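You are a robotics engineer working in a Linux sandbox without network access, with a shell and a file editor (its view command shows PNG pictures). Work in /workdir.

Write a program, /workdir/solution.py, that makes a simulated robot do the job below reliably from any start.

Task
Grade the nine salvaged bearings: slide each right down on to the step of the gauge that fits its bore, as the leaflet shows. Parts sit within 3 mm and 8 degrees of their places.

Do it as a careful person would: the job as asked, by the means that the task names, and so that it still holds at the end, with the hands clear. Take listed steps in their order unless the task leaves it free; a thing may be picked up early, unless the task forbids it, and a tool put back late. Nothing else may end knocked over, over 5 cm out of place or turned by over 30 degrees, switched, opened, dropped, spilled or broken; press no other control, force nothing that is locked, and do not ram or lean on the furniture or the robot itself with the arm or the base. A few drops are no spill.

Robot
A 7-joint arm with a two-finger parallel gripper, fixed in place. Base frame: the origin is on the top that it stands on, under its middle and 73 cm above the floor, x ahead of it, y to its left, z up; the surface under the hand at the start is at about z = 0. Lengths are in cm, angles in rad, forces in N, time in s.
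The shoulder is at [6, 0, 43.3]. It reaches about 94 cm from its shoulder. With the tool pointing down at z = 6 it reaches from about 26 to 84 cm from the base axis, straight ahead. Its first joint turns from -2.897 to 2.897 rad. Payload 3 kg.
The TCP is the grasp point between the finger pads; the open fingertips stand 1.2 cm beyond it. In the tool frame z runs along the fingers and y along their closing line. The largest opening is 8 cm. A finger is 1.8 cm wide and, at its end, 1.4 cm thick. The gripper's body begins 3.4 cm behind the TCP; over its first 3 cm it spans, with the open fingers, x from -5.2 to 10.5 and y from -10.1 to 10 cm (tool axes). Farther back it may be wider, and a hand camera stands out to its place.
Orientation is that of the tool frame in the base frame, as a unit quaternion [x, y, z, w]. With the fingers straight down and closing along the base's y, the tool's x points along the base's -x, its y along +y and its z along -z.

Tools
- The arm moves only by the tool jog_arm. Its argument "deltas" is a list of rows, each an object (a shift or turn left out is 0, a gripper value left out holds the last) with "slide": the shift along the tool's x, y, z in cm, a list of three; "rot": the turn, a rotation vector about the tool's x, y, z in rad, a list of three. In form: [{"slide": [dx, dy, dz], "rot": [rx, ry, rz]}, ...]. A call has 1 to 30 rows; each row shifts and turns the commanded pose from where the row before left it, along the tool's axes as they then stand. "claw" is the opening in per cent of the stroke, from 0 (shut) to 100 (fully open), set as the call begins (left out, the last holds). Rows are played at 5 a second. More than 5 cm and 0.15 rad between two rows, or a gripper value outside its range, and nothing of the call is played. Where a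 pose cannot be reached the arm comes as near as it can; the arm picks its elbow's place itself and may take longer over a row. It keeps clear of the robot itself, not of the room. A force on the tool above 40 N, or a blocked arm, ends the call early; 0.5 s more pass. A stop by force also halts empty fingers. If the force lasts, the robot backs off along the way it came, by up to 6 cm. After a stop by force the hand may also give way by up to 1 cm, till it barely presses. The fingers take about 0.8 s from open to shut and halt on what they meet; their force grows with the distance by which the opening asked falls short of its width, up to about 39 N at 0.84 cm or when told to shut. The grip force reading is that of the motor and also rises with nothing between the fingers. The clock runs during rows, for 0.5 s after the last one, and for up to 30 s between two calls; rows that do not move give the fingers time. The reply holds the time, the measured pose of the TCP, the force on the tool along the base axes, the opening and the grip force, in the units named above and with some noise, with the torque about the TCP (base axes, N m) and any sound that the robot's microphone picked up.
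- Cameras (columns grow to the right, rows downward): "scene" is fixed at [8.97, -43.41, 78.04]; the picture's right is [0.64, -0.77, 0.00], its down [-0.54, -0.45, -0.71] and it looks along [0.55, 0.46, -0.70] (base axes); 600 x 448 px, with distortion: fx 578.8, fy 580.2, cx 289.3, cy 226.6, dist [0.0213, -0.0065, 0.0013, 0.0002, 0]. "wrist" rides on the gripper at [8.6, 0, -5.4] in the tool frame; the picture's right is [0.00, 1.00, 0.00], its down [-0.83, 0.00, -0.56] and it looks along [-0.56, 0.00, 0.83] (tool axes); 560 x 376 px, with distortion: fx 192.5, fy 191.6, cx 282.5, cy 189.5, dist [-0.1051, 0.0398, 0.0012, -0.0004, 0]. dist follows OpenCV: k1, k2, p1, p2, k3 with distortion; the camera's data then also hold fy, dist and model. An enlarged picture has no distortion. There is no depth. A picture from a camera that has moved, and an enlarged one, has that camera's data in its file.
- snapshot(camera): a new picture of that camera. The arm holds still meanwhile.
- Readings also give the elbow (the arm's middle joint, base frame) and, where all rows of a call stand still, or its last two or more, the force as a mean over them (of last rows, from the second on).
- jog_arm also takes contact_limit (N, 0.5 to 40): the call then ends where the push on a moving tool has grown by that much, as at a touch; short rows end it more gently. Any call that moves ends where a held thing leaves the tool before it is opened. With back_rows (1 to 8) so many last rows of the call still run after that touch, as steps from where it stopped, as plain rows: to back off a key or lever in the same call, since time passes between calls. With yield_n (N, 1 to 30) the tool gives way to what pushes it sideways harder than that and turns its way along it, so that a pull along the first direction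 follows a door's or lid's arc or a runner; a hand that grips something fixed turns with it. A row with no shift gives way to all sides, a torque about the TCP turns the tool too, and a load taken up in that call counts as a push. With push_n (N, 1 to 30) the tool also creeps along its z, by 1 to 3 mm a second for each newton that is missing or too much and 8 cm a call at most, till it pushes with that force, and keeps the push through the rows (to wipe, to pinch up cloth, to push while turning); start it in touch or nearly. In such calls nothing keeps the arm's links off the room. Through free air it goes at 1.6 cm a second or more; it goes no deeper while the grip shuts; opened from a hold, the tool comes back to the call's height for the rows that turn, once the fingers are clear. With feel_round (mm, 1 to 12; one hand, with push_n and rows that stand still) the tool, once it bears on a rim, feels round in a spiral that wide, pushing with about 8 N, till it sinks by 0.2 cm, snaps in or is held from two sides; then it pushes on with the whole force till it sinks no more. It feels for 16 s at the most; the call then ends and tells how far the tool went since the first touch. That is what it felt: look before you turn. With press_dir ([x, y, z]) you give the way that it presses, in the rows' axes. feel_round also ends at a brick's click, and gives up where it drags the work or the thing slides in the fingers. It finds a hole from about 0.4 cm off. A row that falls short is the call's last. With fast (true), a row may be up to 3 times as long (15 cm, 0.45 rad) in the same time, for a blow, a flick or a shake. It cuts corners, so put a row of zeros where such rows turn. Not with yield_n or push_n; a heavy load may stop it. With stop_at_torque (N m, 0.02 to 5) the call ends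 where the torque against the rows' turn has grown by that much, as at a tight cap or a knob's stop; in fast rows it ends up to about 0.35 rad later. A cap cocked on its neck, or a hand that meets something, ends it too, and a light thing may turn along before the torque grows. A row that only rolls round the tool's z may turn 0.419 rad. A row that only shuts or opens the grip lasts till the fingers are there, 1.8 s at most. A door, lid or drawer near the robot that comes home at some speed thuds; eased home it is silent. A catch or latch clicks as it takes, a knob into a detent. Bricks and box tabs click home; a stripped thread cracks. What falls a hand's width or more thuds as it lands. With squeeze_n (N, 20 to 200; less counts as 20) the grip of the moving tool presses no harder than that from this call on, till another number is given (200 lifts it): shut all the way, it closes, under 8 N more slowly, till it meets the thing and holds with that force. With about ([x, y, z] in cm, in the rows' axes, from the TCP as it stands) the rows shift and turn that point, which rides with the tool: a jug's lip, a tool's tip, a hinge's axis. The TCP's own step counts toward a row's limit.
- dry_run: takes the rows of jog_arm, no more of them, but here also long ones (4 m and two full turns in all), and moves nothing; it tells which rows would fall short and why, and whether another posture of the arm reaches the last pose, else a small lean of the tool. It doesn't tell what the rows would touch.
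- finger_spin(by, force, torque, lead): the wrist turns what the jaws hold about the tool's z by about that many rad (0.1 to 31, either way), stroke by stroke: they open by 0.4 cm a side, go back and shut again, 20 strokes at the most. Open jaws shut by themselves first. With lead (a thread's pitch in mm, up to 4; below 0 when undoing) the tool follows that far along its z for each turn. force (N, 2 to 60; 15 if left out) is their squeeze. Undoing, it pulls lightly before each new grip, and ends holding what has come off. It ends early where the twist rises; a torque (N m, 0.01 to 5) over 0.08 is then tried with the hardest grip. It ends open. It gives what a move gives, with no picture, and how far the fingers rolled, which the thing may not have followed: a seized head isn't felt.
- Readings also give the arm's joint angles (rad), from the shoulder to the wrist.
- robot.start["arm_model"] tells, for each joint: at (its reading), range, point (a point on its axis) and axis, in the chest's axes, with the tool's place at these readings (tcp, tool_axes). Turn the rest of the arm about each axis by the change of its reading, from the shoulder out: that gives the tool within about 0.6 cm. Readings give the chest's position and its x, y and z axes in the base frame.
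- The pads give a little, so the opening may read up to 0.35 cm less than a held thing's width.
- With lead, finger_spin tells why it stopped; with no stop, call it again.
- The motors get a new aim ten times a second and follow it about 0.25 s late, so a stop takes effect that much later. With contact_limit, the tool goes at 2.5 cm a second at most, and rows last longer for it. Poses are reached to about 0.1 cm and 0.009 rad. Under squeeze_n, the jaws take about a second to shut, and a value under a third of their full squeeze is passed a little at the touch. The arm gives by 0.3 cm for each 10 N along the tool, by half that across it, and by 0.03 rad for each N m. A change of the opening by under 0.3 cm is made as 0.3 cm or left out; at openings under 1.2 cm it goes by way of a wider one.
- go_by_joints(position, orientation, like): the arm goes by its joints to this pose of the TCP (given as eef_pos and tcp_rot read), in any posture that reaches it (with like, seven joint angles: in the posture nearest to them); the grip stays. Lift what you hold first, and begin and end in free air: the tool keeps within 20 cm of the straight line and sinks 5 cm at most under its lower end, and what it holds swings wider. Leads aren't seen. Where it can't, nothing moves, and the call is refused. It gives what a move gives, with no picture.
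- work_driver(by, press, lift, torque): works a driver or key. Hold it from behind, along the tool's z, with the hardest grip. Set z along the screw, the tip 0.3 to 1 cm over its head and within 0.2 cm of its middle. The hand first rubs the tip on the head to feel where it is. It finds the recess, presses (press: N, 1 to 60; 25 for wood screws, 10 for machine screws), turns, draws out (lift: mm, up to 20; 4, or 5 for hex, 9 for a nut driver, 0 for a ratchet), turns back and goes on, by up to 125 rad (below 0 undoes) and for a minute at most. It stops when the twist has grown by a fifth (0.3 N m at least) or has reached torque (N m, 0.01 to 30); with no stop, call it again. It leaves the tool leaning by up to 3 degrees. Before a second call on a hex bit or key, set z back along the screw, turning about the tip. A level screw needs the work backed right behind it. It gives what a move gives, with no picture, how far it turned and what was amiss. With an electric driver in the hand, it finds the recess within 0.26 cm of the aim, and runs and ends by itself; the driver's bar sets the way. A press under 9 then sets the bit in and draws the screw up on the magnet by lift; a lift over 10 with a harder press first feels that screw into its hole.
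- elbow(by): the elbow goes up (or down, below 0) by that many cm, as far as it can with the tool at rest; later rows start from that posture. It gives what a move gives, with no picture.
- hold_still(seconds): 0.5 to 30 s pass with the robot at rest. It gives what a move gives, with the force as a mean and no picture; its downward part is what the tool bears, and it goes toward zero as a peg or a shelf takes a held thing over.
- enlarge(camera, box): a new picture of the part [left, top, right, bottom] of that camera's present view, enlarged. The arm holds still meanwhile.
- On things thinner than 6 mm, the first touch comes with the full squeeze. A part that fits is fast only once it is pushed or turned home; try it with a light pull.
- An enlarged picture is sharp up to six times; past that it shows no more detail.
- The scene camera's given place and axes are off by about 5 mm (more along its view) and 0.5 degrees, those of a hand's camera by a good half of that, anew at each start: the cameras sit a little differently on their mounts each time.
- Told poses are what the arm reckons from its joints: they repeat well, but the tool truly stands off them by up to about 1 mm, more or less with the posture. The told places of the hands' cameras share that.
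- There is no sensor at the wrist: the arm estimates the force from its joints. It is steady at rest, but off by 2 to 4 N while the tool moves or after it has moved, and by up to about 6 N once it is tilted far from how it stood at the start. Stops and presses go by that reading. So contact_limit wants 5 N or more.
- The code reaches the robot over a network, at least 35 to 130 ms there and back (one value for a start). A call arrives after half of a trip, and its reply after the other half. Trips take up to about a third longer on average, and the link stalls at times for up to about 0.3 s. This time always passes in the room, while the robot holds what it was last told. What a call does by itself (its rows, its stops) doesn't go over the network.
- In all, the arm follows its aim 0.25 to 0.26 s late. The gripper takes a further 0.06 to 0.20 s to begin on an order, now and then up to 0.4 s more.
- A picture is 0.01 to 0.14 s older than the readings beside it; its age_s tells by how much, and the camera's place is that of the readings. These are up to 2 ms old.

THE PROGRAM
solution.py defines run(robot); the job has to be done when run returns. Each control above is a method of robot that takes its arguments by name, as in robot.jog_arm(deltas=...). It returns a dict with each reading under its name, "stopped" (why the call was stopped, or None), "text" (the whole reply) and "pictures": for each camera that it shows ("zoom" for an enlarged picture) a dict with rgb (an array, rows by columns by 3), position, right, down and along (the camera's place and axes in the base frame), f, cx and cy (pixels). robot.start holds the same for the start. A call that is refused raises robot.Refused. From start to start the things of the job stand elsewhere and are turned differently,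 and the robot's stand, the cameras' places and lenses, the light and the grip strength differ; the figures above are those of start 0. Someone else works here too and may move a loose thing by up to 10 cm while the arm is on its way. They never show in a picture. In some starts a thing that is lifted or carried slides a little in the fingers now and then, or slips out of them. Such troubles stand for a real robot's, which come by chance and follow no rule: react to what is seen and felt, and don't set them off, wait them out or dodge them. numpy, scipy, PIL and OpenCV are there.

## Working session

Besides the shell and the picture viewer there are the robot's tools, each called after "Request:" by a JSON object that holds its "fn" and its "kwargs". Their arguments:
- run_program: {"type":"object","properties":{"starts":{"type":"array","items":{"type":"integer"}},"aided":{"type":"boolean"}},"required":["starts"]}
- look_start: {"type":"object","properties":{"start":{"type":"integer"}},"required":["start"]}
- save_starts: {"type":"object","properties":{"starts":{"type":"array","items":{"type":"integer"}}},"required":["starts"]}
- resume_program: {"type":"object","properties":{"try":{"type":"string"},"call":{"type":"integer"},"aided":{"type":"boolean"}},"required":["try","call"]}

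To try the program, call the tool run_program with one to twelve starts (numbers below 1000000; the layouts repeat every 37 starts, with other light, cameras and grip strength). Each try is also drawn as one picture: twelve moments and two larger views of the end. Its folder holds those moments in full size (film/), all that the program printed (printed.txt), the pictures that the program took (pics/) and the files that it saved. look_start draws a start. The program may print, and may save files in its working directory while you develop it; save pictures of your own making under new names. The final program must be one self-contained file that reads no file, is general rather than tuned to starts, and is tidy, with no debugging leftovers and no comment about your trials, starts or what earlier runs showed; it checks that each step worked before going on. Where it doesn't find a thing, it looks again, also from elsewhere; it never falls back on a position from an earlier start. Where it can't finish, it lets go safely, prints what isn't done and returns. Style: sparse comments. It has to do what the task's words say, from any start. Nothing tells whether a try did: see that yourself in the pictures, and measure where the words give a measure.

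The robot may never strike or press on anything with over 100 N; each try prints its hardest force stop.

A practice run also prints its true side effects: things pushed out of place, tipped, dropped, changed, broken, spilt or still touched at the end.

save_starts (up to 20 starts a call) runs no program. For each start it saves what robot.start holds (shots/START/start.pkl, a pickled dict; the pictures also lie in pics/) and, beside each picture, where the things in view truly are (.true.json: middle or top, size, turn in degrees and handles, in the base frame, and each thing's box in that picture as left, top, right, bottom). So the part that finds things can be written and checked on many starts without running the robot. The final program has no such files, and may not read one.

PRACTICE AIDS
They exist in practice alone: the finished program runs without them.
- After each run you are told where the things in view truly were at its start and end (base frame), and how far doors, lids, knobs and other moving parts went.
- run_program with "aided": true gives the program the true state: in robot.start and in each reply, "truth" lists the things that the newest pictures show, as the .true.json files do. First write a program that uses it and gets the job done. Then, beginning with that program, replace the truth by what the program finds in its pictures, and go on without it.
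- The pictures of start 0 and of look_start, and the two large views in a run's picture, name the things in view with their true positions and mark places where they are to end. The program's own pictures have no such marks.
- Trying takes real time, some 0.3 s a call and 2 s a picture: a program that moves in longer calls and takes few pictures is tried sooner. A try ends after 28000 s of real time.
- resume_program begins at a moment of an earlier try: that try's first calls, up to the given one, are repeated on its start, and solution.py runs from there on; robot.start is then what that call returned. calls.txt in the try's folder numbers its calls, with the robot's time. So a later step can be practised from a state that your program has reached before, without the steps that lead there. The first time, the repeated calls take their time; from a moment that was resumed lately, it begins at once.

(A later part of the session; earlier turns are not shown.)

View /tmp/m.png

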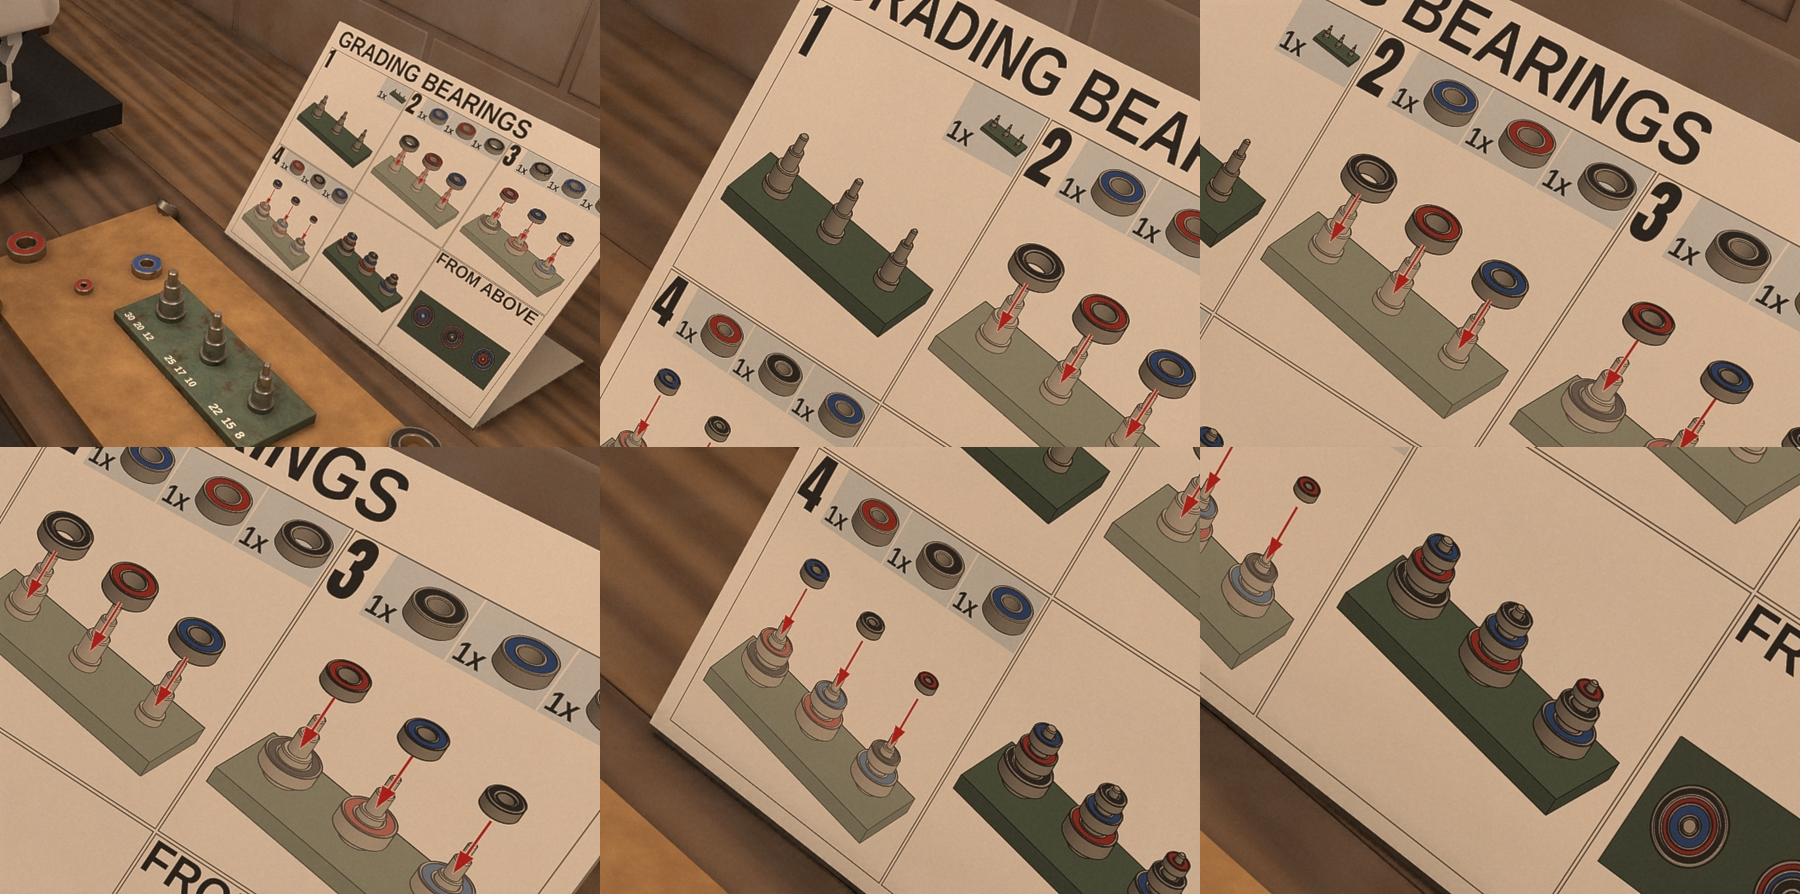

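View /tmp/m2.png

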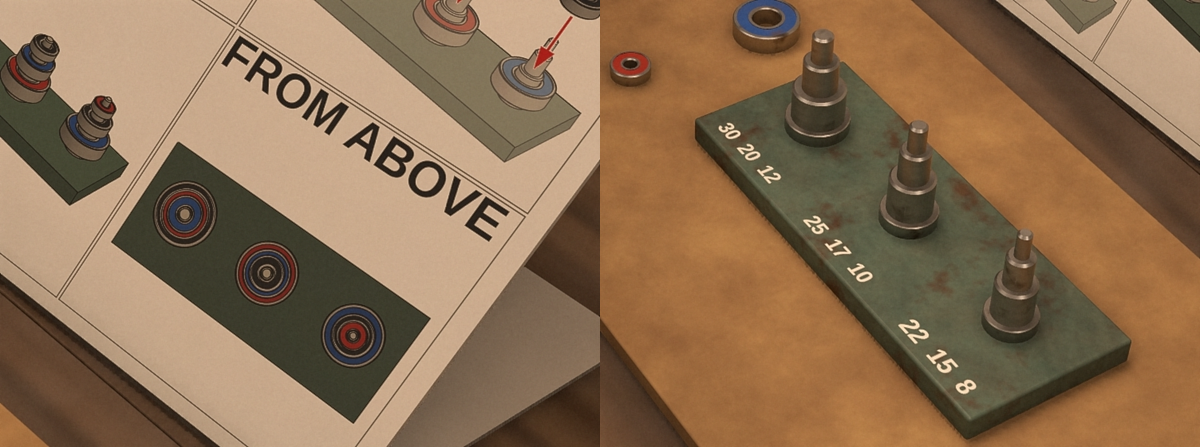

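```bash
cd /workdir; cat > survey.py <<'E'
import json,glob,pickle,numpy as np
sizes={}
for s in range(37):
    T={}
    for c in ('scene','wrist'):
        for t in json.load(open(f'shots/{s}/pics/000_{c}.true.json'))['things']: T[t['name']]=t
    p=pickle.load(open(f'shots/{s}/start.pkl','rb'))
    g=T.get('bearing gauge')
    print(s,'eef',p['eef_pos'],'gauge',g and (g['centre'],g['yaw']),'leaf',T.get('leaflet') and (T['leaflet']['centre'],T['leaflet']['yaw']),'n',len([k for k in T if k.endswith('bearing')]), 'chest',p['chest position'])
    for n,t in sorted(T.items()):
        sizes.setdefault(n,set()).add(tuple(t['size']))
        if n.endswith('bearing'):
            r=np.hypot(*t['centre'][:2])
            if t['tilt'] or t['foot_top_z'][0]!=1.2 or r>82 or r<29:
                print('      ',n,t['centre'],'r %.1f'%r,'tilt',t['tilt'],t['foot_top_z'])
print(sizes)
E
python3 survey.py
```

```text
0 eef [50.45, 11.25, 33.85] gauge ([58.0, 6.5, 5.3], 0.0) leaf ([53.0, 34.2, 13.3], -6.0) n 9 chest [-0.0, -0.02, 43.29]
       medium red bearing [84.5, 4.5, 1.8] r 84.6 tilt 0 [1.2, 2.4]
1 eef [45.53, -15.22, 36.42] gauge ([58.0, 6.5, 5.3], 0.0) leaf None n 9 chest [-0.01, 0.0, 43.3]
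       large red bearing [28.3, -1.3, 2.0] r 28.3 tilt 0 [1.2, 2.7]
       medium black bearing [29.6, 19.9, 1.6] r 35.7 tilt 42 [-0.3, 3.4]
       medium red bearing [84.4, -2.8, 1.8] r 84.4 tilt 0 [1.2, 2.4]
       small blue bearing [36.1, -10.3, 1.3] r 37.5 tilt 33 [-0.2, 2.7]
2 eef [35.82, 32.7, 35.32] gauge None leaf ([69.7, 38.2, 13.3], -5.0) n 9 chest [0.03, 0.0, 43.32]
       large black bearing [82.0, 18.0, 1.9] r 84.0 tilt 0 [1.2, 2.5]
       large blue bearing [78.3, -5.2, 1.7] r 78.5 tilt 24 [-0.4, 3.7]
       large red bearing [30.0, 16.1, 1.4] r 34.0 tilt 14 [-0.1, 2.9]
       medium black bearing [30.7, 24.0, 0.6] r 39.0 tilt 0 [0.0, 1.1]
       medium red bearing [86.7, 7.3, 1.8] r 87.0 tilt 0 [1.2, 2.4]
3 eef [13.28, 37.5, 32.84] gauge ([32.9, 42.1, 5.3], 45.0) leaf ([12.6, 62.5, 13.3], 55.0) n 9 chest [0.01, -0.0, 43.29]
       large red bearing [15.6, 22.6, 2.0] r 27.5 tilt 0 [1.2, 2.7]
       medium black bearing [6.8, 24.4, 1.5] r 25.3 tilt 41 [-0.5, 3.5]
       medium red bearing [54.4, 61.5, 1.8] r 82.1 tilt 0 [1.2, 2.4]
4 eef [50.35, 24.43, 31.28] gauge ([53.0, 1.5, 5.3], 0.0) leaf ([62.3, 30.3, 13.3], 1.0) n 9 chest [0.0, 0.02, 43.29]
       large blue bearing [67.8, -15.0, 1.8] r 69.4 tilt 28 [-0.5, 4.0]
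       large red bearing [25.8, -0.5, 2.0] r 25.8 tilt 0 [1.2, 2.7]
       medium black bearing [21.1, 8.9, 1.2] r 22.9 tilt 23 [0.0, 2.4]
5 eef [40.52, 35.85, 36.02] gauge None leaf ([65.5, 35.2, 13.3], 7.0) n 9 chest [0.01, 0.01, 43.29]
       medium red bearing [85.6, 2.1, 1.8] r 85.6 tilt 0 [1.2, 2.4]
6 eef [40.22, -28.66, 28.65] gauge ([49.1, -32.9, 5.3], -45.0) leaf ([73.5, -18.9, 13.3], -42.0) n 9 chest [0.0, 0.02, 43.29]
       medium red bearing [71.9, -49.7, 1.8] r 87.4 tilt 0 [1.2, 2.4]
7 eef [6.39, 50.87, 28.67] gauge ([36.4, 45.6, 5.3], 45.0) leaf ([15.9, 65.7, 13.3], 48.0) n 9 chest [0.0, 0.01, 43.31]
       medium black bearing [2.7, 31.3, 0.6] r 31.4 tilt 0 [0.0, 1.1]
       medium red bearing [56.6, 62.9, 1.8] r 84.6 tilt 0 [1.2, 2.4]
8 eef [43.54, 35.14, 33.87] gauge None leaf ([53.6, 30.6, 13.3], 2.0) n 9 chest [0.01, -0.01, 43.31]
       large blue bearing [68.4, -15.2, 1.7] r 70.1 tilt 24 [-0.4, 3.7]
       large red bearing [24.2, -5.5, 2.0] r 24.8 tilt 0 [1.2, 2.7]
       medium black bearing [21.8, 8.4, 1.4] r 23.4 tilt 32 [-0.4, 3.2]
9 eef [0.79, -44.71, 26.34] gauge ([31.5, -36.4, 5.3], -45.0) leaf None n 9 chest [0.0, 0.0, 43.3]
       large red bearing [9.6, -21.4, 2.0] r 23.5 tilt 0 [1.2, 2.7]
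       medium black bearing [16.5, -11.6, 1.8] r 20.2 tilt 0 [1.2, 2.3]
10 eef [47.96, 10.88, 31.27] gauge ([58.0, 6.5, 5.3], 0.0) leaf ([60.5, 36.8, 13.3], 14.0) n 9 chest [0.0, 0.01, 43.3]
       large black bearing [81.4, 13.8, 1.9] r 82.6 tilt 0 [1.2, 2.5]
       large red bearing [24.5, 11.2, 0.8] r 26.9 tilt 0 [0.0, 1.5]
       medium red bearing [85.5, 1.7, 1.8] r 85.5 tilt 0 [1.2, 2.4]
11 eef [43.35, -21.77, 29.62] gauge ([45.6, -29.3, 5.3], -45.0) leaf ([66.8, -9.0, 13.3], -57.0) n 9 chest [0.01, 0.01, 43.31]
       medium black bearing [29.7, 2.3, 0.6] r 29.8 tilt 0 [0.0, 1.1]
       medium red bearing [67.7, -46.4, 1.8] r 82.1 tilt 0 [1.2, 2.4]
12 eef [42.58, -27.74, 34.98] gauge ([53.0, 1.5, 5.3], 0.0) leaf None n 9 chest [0.01, 0.01, 43.31]
       large red bearing [25.1, -7.1, 2.0] r 26.1 tilt 0 [1.2, 2.7]
       medium black bearing [23.3, 9.6, 1.8] r 25.2 tilt 0 [1.2, 2.3]
13 eef [30.57, 31.7, 35.48] gauge None leaf ([58.3, 39.7, 13.3], -9.0) n 9 chest [0.0, -0.0, 43.3]
       large blue bearing [75.9, -5.2, 1.7] r 76.1 tilt 24 [0.0, 3.4]
       medium black bearing [24.7, 16.6, 0.6] r 29.8 tilt 0 [0.0, 1.1]
       medium red bearing [81.7, 7.1, 1.8] r 82.0 tilt 0 [1.2, 2.4]
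       small blue bearing [34.4, -5.7, 1.2] r 34.9 tilt 27 [-0.3, 2.7]
14 eef [47.06, 5.82, 32.94] gauge ([50.6, 17.3, 5.3], 45.0) leaf ([31.2, 38.6, 13.3], 53.0) n 9 chest [-0.0, -0.01, 43.29]
       medium black bearing [20.5, 0.2, 0.6] r 20.5 tilt 0 [0.0, 1.1]
15 eef [37.0, -29.82, 32.52] gauge None leaf None n 9 chest [-0.0, -0.01, 43.32]
       large red bearing [25.4, -1.8, 1.4] r 25.5 tilt 15 [0.0, 2.9]
       medium red bearing [89.4, 4.9, 1.4] r 89.5 tilt 25 [-0.3, 3.2]
16 eef [13.86, -47.68, 27.42] gauge ([45.6, -29.3, 5.3], -45.0) leaf None n 9 chest [-0.01, 0.0, 43.31]
       medium black bearing [26.1, -1.0, 0.6] r 26.1 tilt 0 [0.0, 1.1]
17 eef [-4.82, 44.61, 36.33] gauge ([23.5, 48.0, 5.3], 90.0) leaf ([-3.0, 43.7, 13.3], 96.0) n 9 chest [-0.0, 0.01, 43.31]
       small blue bearing [40.1, 32.5, 1.4] r 51.6 tilt 39 [-0.2, 3.0]
18 eef [43.7, -3.05, 35.15] gauge ([42.1, -32.9, 5.3], -45.0) leaf ([61.4, -14.0, 13.3], -49.0) n 9 chest [-0.01, -0.01, 43.3]
       large red bearing [21.8, -13.7, 2.0] r 25.7 tilt 0 [1.2, 2.7]
       medium black bearing [28.7, -2.0, 1.4] r 28.8 tilt 31 [-0.2, 3.0]
19 eef [48.32, -4.85, 33.29] gauge ([53.0, 6.5, 5.3], 0.0) leaf None n 9 chest [-0.01, -0.02, 43.3]
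       large red bearing [26.2, 7.6, 2.0] r 27.3 tilt 0 [1.2, 2.7]
20 eef [47.29, -18.81, 28.61] gauge ([63.0, 11.5, 5.3], 0.0) leaf None n 9 chest [-0.01, 0.01, 43.28]
       large black bearing [80.7, 15.0, 1.9] r 82.1 tilt 0 [1.2, 2.5]
       medium black bearing [29.5, 24.5, 0.6] r 38.3 tilt 0 [0.0, 1.1]
       medium red bearing [87.0, 7.4, 1.8] r 87.3 tilt 0 [1.2, 2.4]
       small blue bearing [38.9, -5.1, 1.4] r 39.2 tilt 38 [0.0, 2.8]
21 eef [31.62, 36.8, 32.19] gauge None leaf ([44.9, 37.0, 13.3], -2.0) n 9 chest [0.01, -0.0, 43.3]
       large black bearing [80.6, 19.2, 1.9] r 82.9 tilt 0 [1.2, 2.5]
       medium red bearing [84.5, 9.5, 1.8] r 85.0 tilt 0 [1.2, 2.4]
22 eef [30.04, 34.92, 26.06] gauge ([58.0, 11.5, 5.3], 0.0) leaf ([52.0, 40.1, 13.3], 9.0) n 9 chest [0.0, -0.01, 43.31]
       large black bearing [80.1, 18.6, 1.9] r 82.2 tilt 0 [1.2, 2.5]
       medium red bearing [88.4, 9.4, 1.8] r 88.9 tilt 0 [1.2, 2.4]
       small blue bearing [42.1, -5.6, 1.2] r 42.5 tilt 28 [-0.2, 2.6]
23 eef [48.39, 28.16, 26.42] gauge ([36.4, 45.6, 5.3], 45.0) leaf None n 9 chest [-0.02, 0.0, 43.31]
       large blue bearing [64.2, 51.8, 1.9] r 82.5 tilt 0 [1.2, 2.6]
       medium red bearing [53.1, 66.8, 1.8] r 85.3 tilt 0 [1.2, 2.4]
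       small black bearing [58.4, 58.0, 1.7] r 82.3 tilt 0 [1.2, 2.1]
24 eef [38.33, 34.14, 29.9] gauge ([50.6, 17.3, 5.3], 45.0) leaf ([31.2, 40.3, 13.3], 43.0) n 9 chest [-0.01, -0.02, 43.29]
       large blue bearing [78.6, 20.7, 1.5] r 81.3 tilt 19 [-0.1, 3.0]
       medium black bearing [22.5, -1.4, 0.6] r 22.5 tilt 0 [0.0, 1.1]
25 eef [31.23, 45.79, 36.18] gauge None leaf ([55.5, 38.6, 13.3], -4.0) n 9 chest [0.01, 0.0, 43.28]
       large blue bearing [82.1, -0.4, 1.9] r 82.1 tilt 0 [1.2, 2.6]
       medium black bearing [27.9, 25.4, 1.3] r 37.7 tilt 29 [-0.2, 2.8]
       medium red bearing [84.5, 9.5, 1.8] r 85.0 tilt 0 [1.2, 2.4]
26 eef [44.85, -0.91, 32.33] gauge ([53.0, 1.5, 5.3], 0.0) leaf ([47.4, 30.8, 13.3], 1.0) n 9 chest [0.01, -0.0, 43.3]
       large red bearing [27.0, 0.0, 2.0] r 27.0 tilt 0 [1.2, 2.7]
       medium black bearing [23.1, 7.9, 1.8] r 24.4 tilt 0 [1.2, 2.3]
       small blue bearing [38.5, -15.5, 1.2] r 41.5 tilt 29 [-0.2, 2.7]
27 eef [21.35, -39.38, 32.67] gauge ([45.6, -29.3, 5.3], -45.0) leaf None n 9 chest [-0.01, 0.02, 43.32]
       large red bearing [21.9, -14.8, 2.0] r 26.4 tilt 0 [1.2, 2.7]
       medium black bearing [28.0, -5.8, 1.8] r 28.6 tilt 0 [1.2, 2.3]
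       small blue bearing [18.3, -26.2, 1.2] r 32.0 tilt 28 [-0.3, 2.7]
28 eef [48.5, 0.34, 33.26] gauge ([63.0, 6.5, 5.3], 0.0) leaf ([55.2, 34.8, 13.3], -8.0) n 9 chest [-0.01, -0.02, 43.3]
       large black bearing [82.0, 13.0, 1.9] r 83.0 tilt 0 [1.2, 2.5]
       medium red bearing [89.8, 8.6, 1.8] r 90.2 tilt 0 [1.2, 2.4]
       small black bearing [85.2, -1.7, 1.7] r 85.2 tilt 0 [1.2, 2.1]
29 eef [51.74, 21.29, 30.02] gauge ([53.0, 1.5, 5.3], 0.0) leaf ([45.0, 29.5, 13.3], -5.0) n 9 chest [0.0, 0.02, 43.3]
       large red bearing [20.0, -5.1, 1.4] r 20.6 tilt 14 [-0.2, 2.9]
30 eef [48.09, 6.25, 28.27] gauge None leaf None n 9 chest [0.01, 0.01, 43.3]
       large black bearing [52.2, 66.5, 1.9] r 84.5 tilt 0 [1.2, 2.5]
       medium black bearing [13.6, 30.3, 1.2] r 33.2 tilt 23 [-0.3, 2.6]
       medium red bearing [59.1, 63.1, 1.8] r 86.5 tilt 0 [1.2, 2.4]
31 eef [31.75, 36.03, 30.89] gauge None leaf ([58.5, 40.0, 13.3], 11.0) n 9 chest [0.0, -0.02, 43.3]
       medium black bearing [26.0, 17.0, 1.2] r 31.1 tilt 22 [-0.3, 2.6]
       medium red bearing [84.5, 9.5, 1.8] r 85.0 tilt 0 [1.2, 2.4]
32 eef [47.47, -25.56, 28.88] gauge ([58.0, 6.5, 5.3], 0.0) leaf None n 9 chest [0.0, 0.01, 43.3]
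       medium black bearing [24.3, 19.8, 0.6] r 31.3 tilt 0 [0.0, 1.1]
       medium red bearing [85.3, 5.4, 1.8] r 85.5 tilt 0 [1.2, 2.4]
33 eef [51.09, 22.99, 30.85] gauge ([58.0, 6.5, 5.3], 0.0) leaf ([55.9, 34.4, 13.3], 1.0) n 9 chest [0.0, 0.01, 43.29]
       large blue bearing [82.9, -6.3, 1.9] r 83.1 tilt 0 [1.2, 2.6]
       medium black bearing [26.8, 13.1, 1.4] r 29.8 tilt 33 [-0.3, 3.1]
       medium red bearing [87.9, 4.1, 1.8] r 88.0 tilt 0 [1.2, 2.4]
34 eef [46.53, 28.18, 31.08] gauge ([53.0, 6.5, 5.3], 0.0) leaf ([50.9, 35.9, 13.3], -4.0) n 9 chest [-0.01, -0.02, 43.3]
       large red bearing [27.0, 5.0, 2.0] r 27.5 tilt 0 [1.2, 2.7]
       medium red bearing [86.9, 4.3, 0.6] r 87.0 tilt 0 [0.0, 1.2]
35 eef [50.73, 23.81, 35.29] gauge ([50.6, 17.3, 5.3], 45.0) leaf ([32.9, 41.2, 13.3], 55.0) n 9 chest [-0.01, 0.01, 43.3]
       medium black bearing [27.6, 7.3, 1.8] r 28.5 tilt 0 [1.2, 2.3]
       medium red bearing [74.2, 38.5, 1.4] r 83.6 tilt 23 [-0.3, 3.0]
36 eef [29.86, -31.99, 35.65] gauge None leaf None n 9 chest [-0.01, 0.0, 43.3]
       medium black bearing [25.0, 4.0, 1.8] r 25.3 tilt 0 [1.2, 2.3]
       medium red bearing [86.9, -0.7, 0.6] r 86.9 tilt 0 [0.0, 1.2]
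{'bearing board': {(61.0, 29.0, 1.2)}, 'bearing gauge': {(25.0, 10.0, 8.1)}, 'large black bearing': {(5.5, 5.5, 1.3)}, 'large blue bearing': {(5.0, 5.0, 1.4)}, 'large red bearing': {(5.2, 5.2, 1.5)}, 'leaflet': {(42.0, 19.3, 26.5)}, 'medium black bearing': {(3.5, 3.5, 1.1)}, 'medium blue bearing': {(4.0, 4.0, 1.2)}, 'medium red bearing': {(4.2, 4.2, 1.2)}, 'small black bearing': {(3.0, 3.0, 0.9)}, 'small blue bearing': {(3.2, 3.2, 1.0)}, 'small red bearing': {(2.4, 2.4, 0.8)}}
```

```bash
cd /workdir; python3 -c "
import cv2,numpy as np
def im(s):
    i=cv2.imread(f'/workdir/shots/{s}/pics/000_scene.png'); cv2.putText(i,str(s),(5,30),0,1,(0,255,0),2); return i
for k,a in enumerate([10,19,28]):
    ims=[im(s) for s in range(a,a+9)]
    cv2.imwrite(f'/tmp/m{k}.png',np.vstack([np.hstack(ims[i*3:i*3+3]) for i in range(3)]))
"
```

```text
(no output)
```

View /tmp/m0.png

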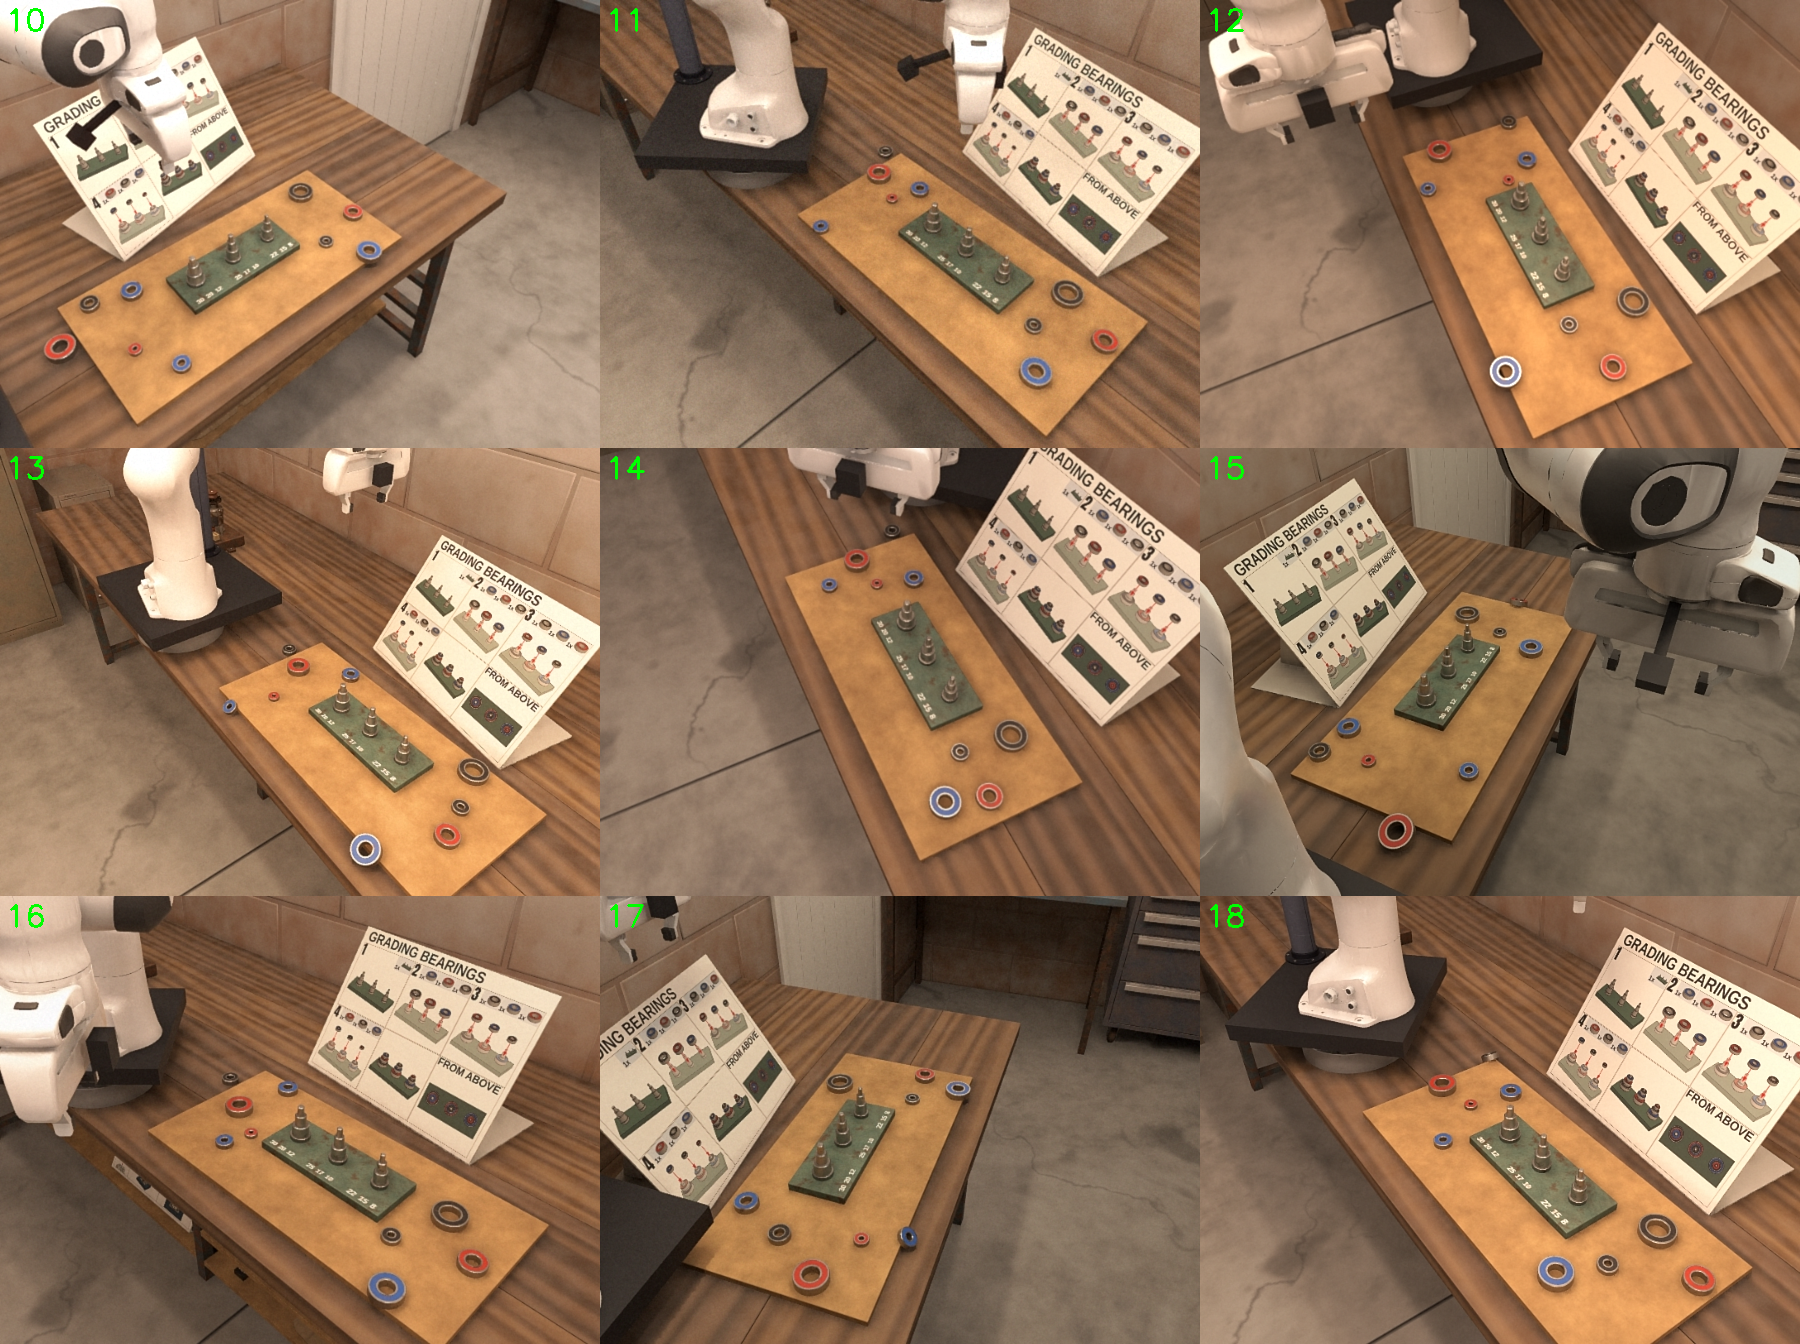

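View /tmp/m1.png

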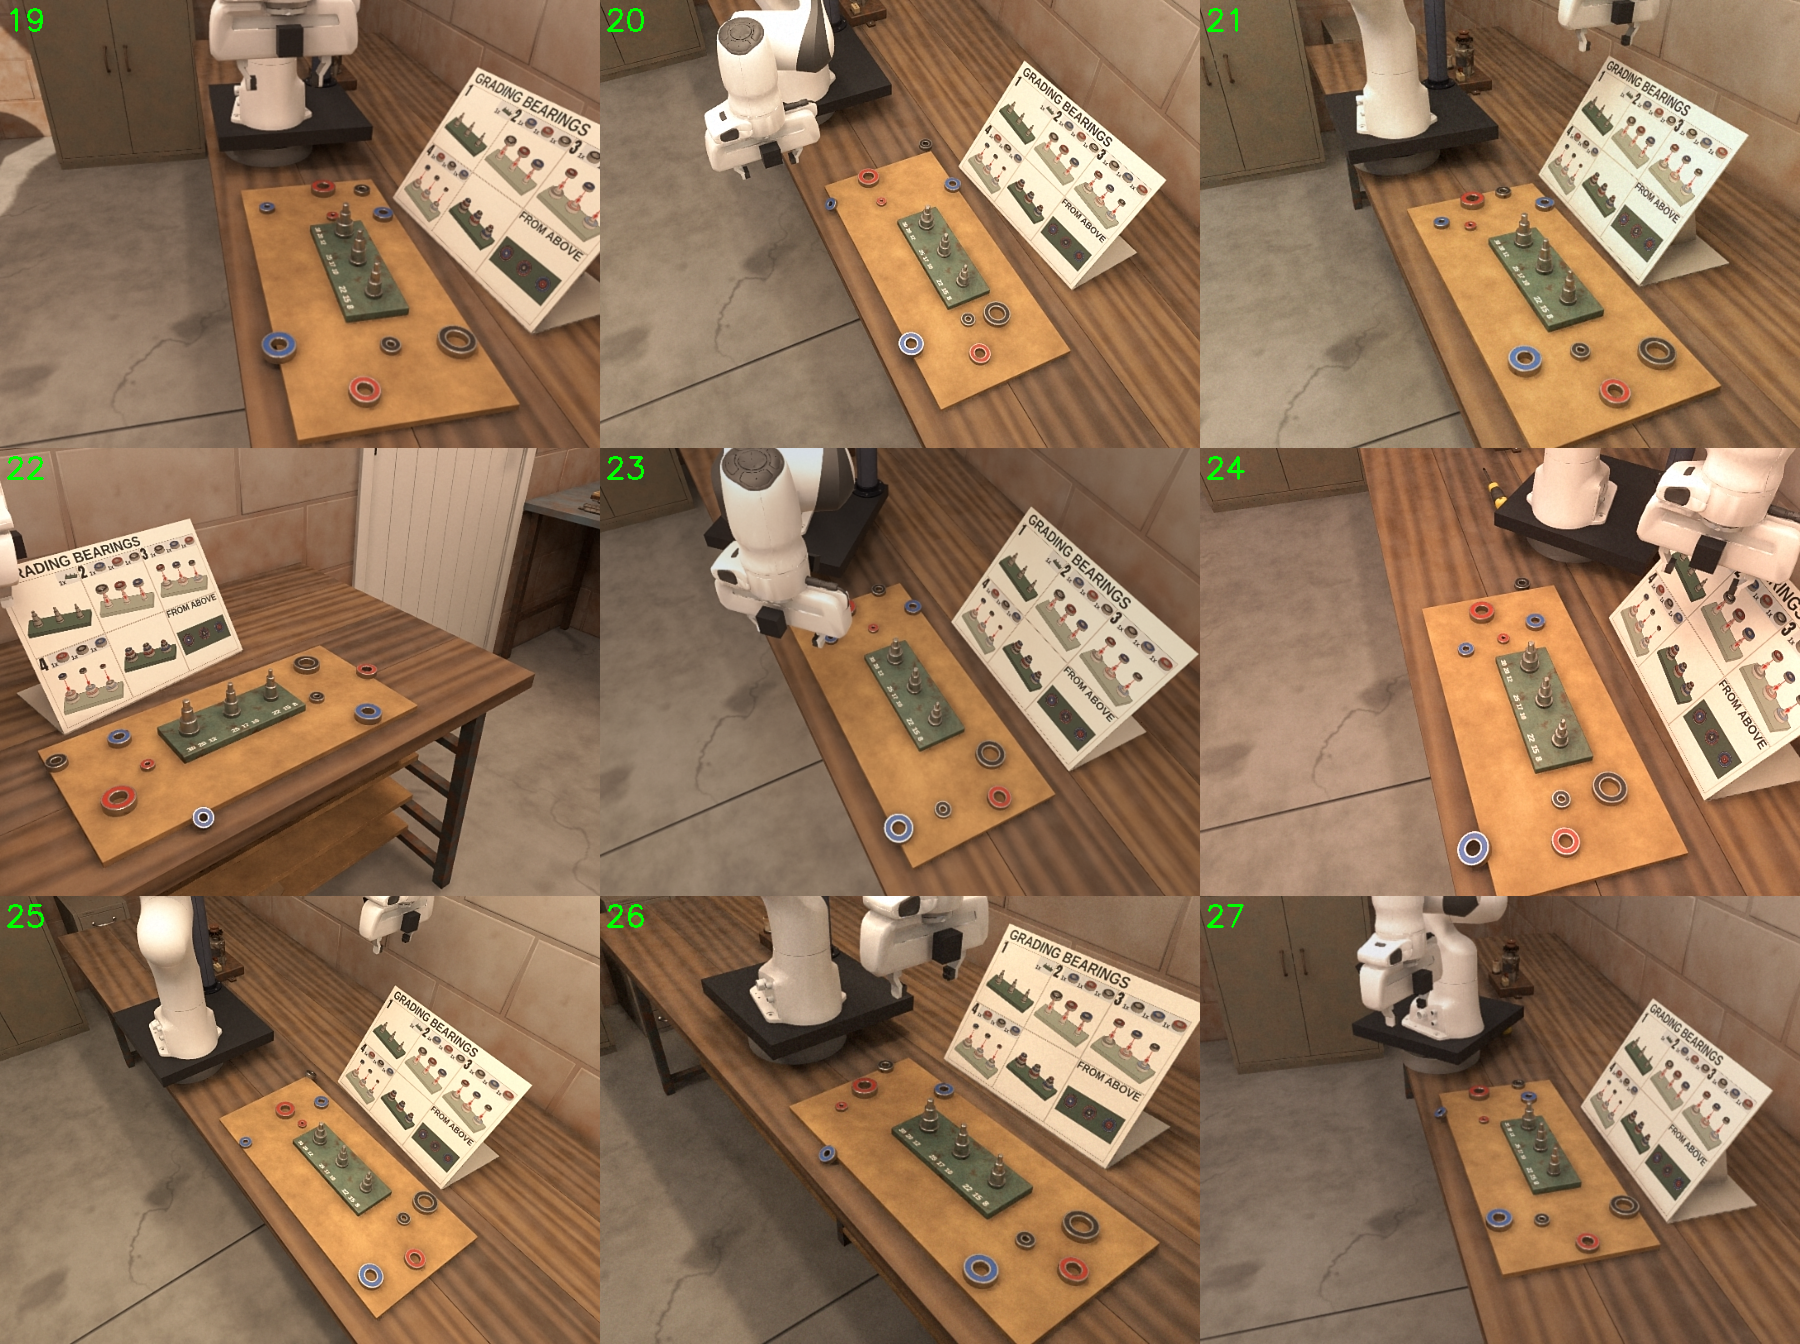

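View /tmp/m2.png

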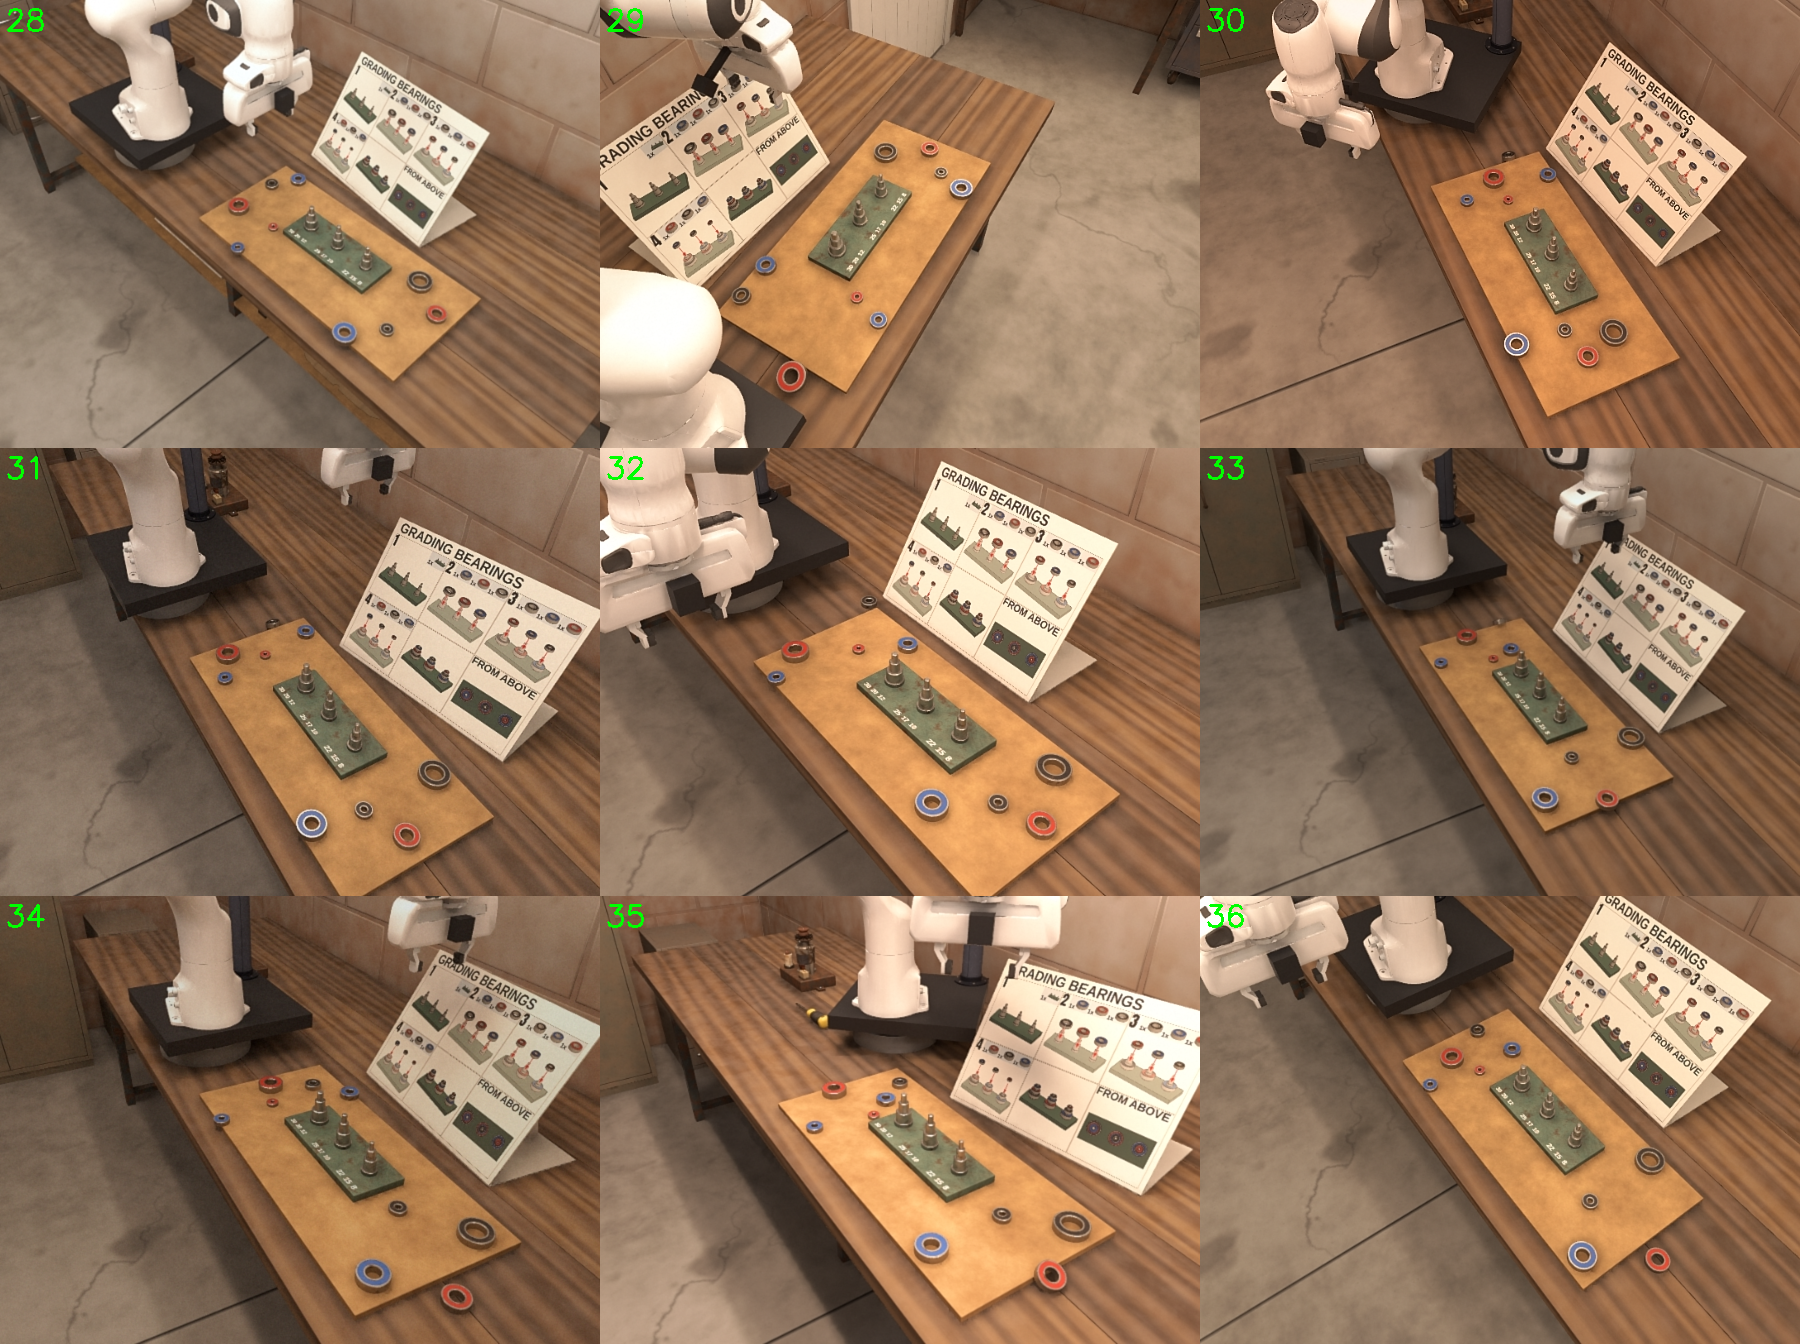

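```bash
mkdir -p /workdir/dev; cd /workdir/dev; cat > util.py <<'E'
import numpy as np, cv2, json, pickle, glob
def load(path):
    p=json.load(open(path[:-4]+'.json'))
    for k in ('position','right','down','along','dist'):
        if k in p: p[k]=np.array(p[k],float)
    p['rgb']=cv2.imread(path)[:,:,::-1].copy()
    return p
def proj(p,X):
    X=np.asarray(X,float)-p['position']
    z=X@p['along']; x=X@p['right']/z; y=X@p['down']/z
    if 'dist' in p:
        k1,k2,p1,p2,k3=p['dist']; r=x*x+y*y; g=1+r*(k1+r*(k2+r*k3))
        x,y=x*g+2*p1*x*y+p2*(r+2*x*x), y*g+p1*(r+2*y*y)+2*p2*x*y
    return np.stack([p['f']*x+p['cx'],p.get('fy',p['f'])*y+p['cy']],-1)
def ortho(p,x0,x1,y0,y1,z,s):
    xs=np.arange(x0,x1,1/s); ys=np.arange(y1,y0,-1/s)
    X,Y=np.meshgrid(xs,ys); uv=proj(p,np.stack([X,Y,np.full_like(X,z)],-1)).astype(np.float32)
    return cv2.remap(p['rgb'],uv[...,0],uv[...,1],cv2.INTER_LINEAR)
def truth(s):
    T={}
    for c in ('scene','wrist'):
        for t in json.load(open(f'/workdir/shots/{s}/pics/000_{c}.true.json'))['things']: T[t['name']]=t
    return T
E
python3 -c "
from util import *
ims=[]
for s in (2,3,11,13,18,26):
    p=load(f'../shots/{s}/pics/000_scene.png')
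    o=ortho(p,-30,30,-30,30,10,9)
    o=(255*(o/255.)**0.6).astype(np.uint8)
    for v in range(-30,31,5):
        cv2.line(o,(int((v+30)*9),0),(int((v+30)*9),540),(0,255,0) if v==0 else (0,90,160),1)
        cv2.line(o,(0,int((v+30)*9)),(540,int((v+30)*9)),(0,255,0) if v==0 else (0,90,160),1)
    ims.append(o[:,:,::-1])
cv2.imwrite('/tmp/m.png',np.vstack([np.hstack(ims[:3]),np.hstack(ims[3:])]))
"
```

```text
(no output)
```

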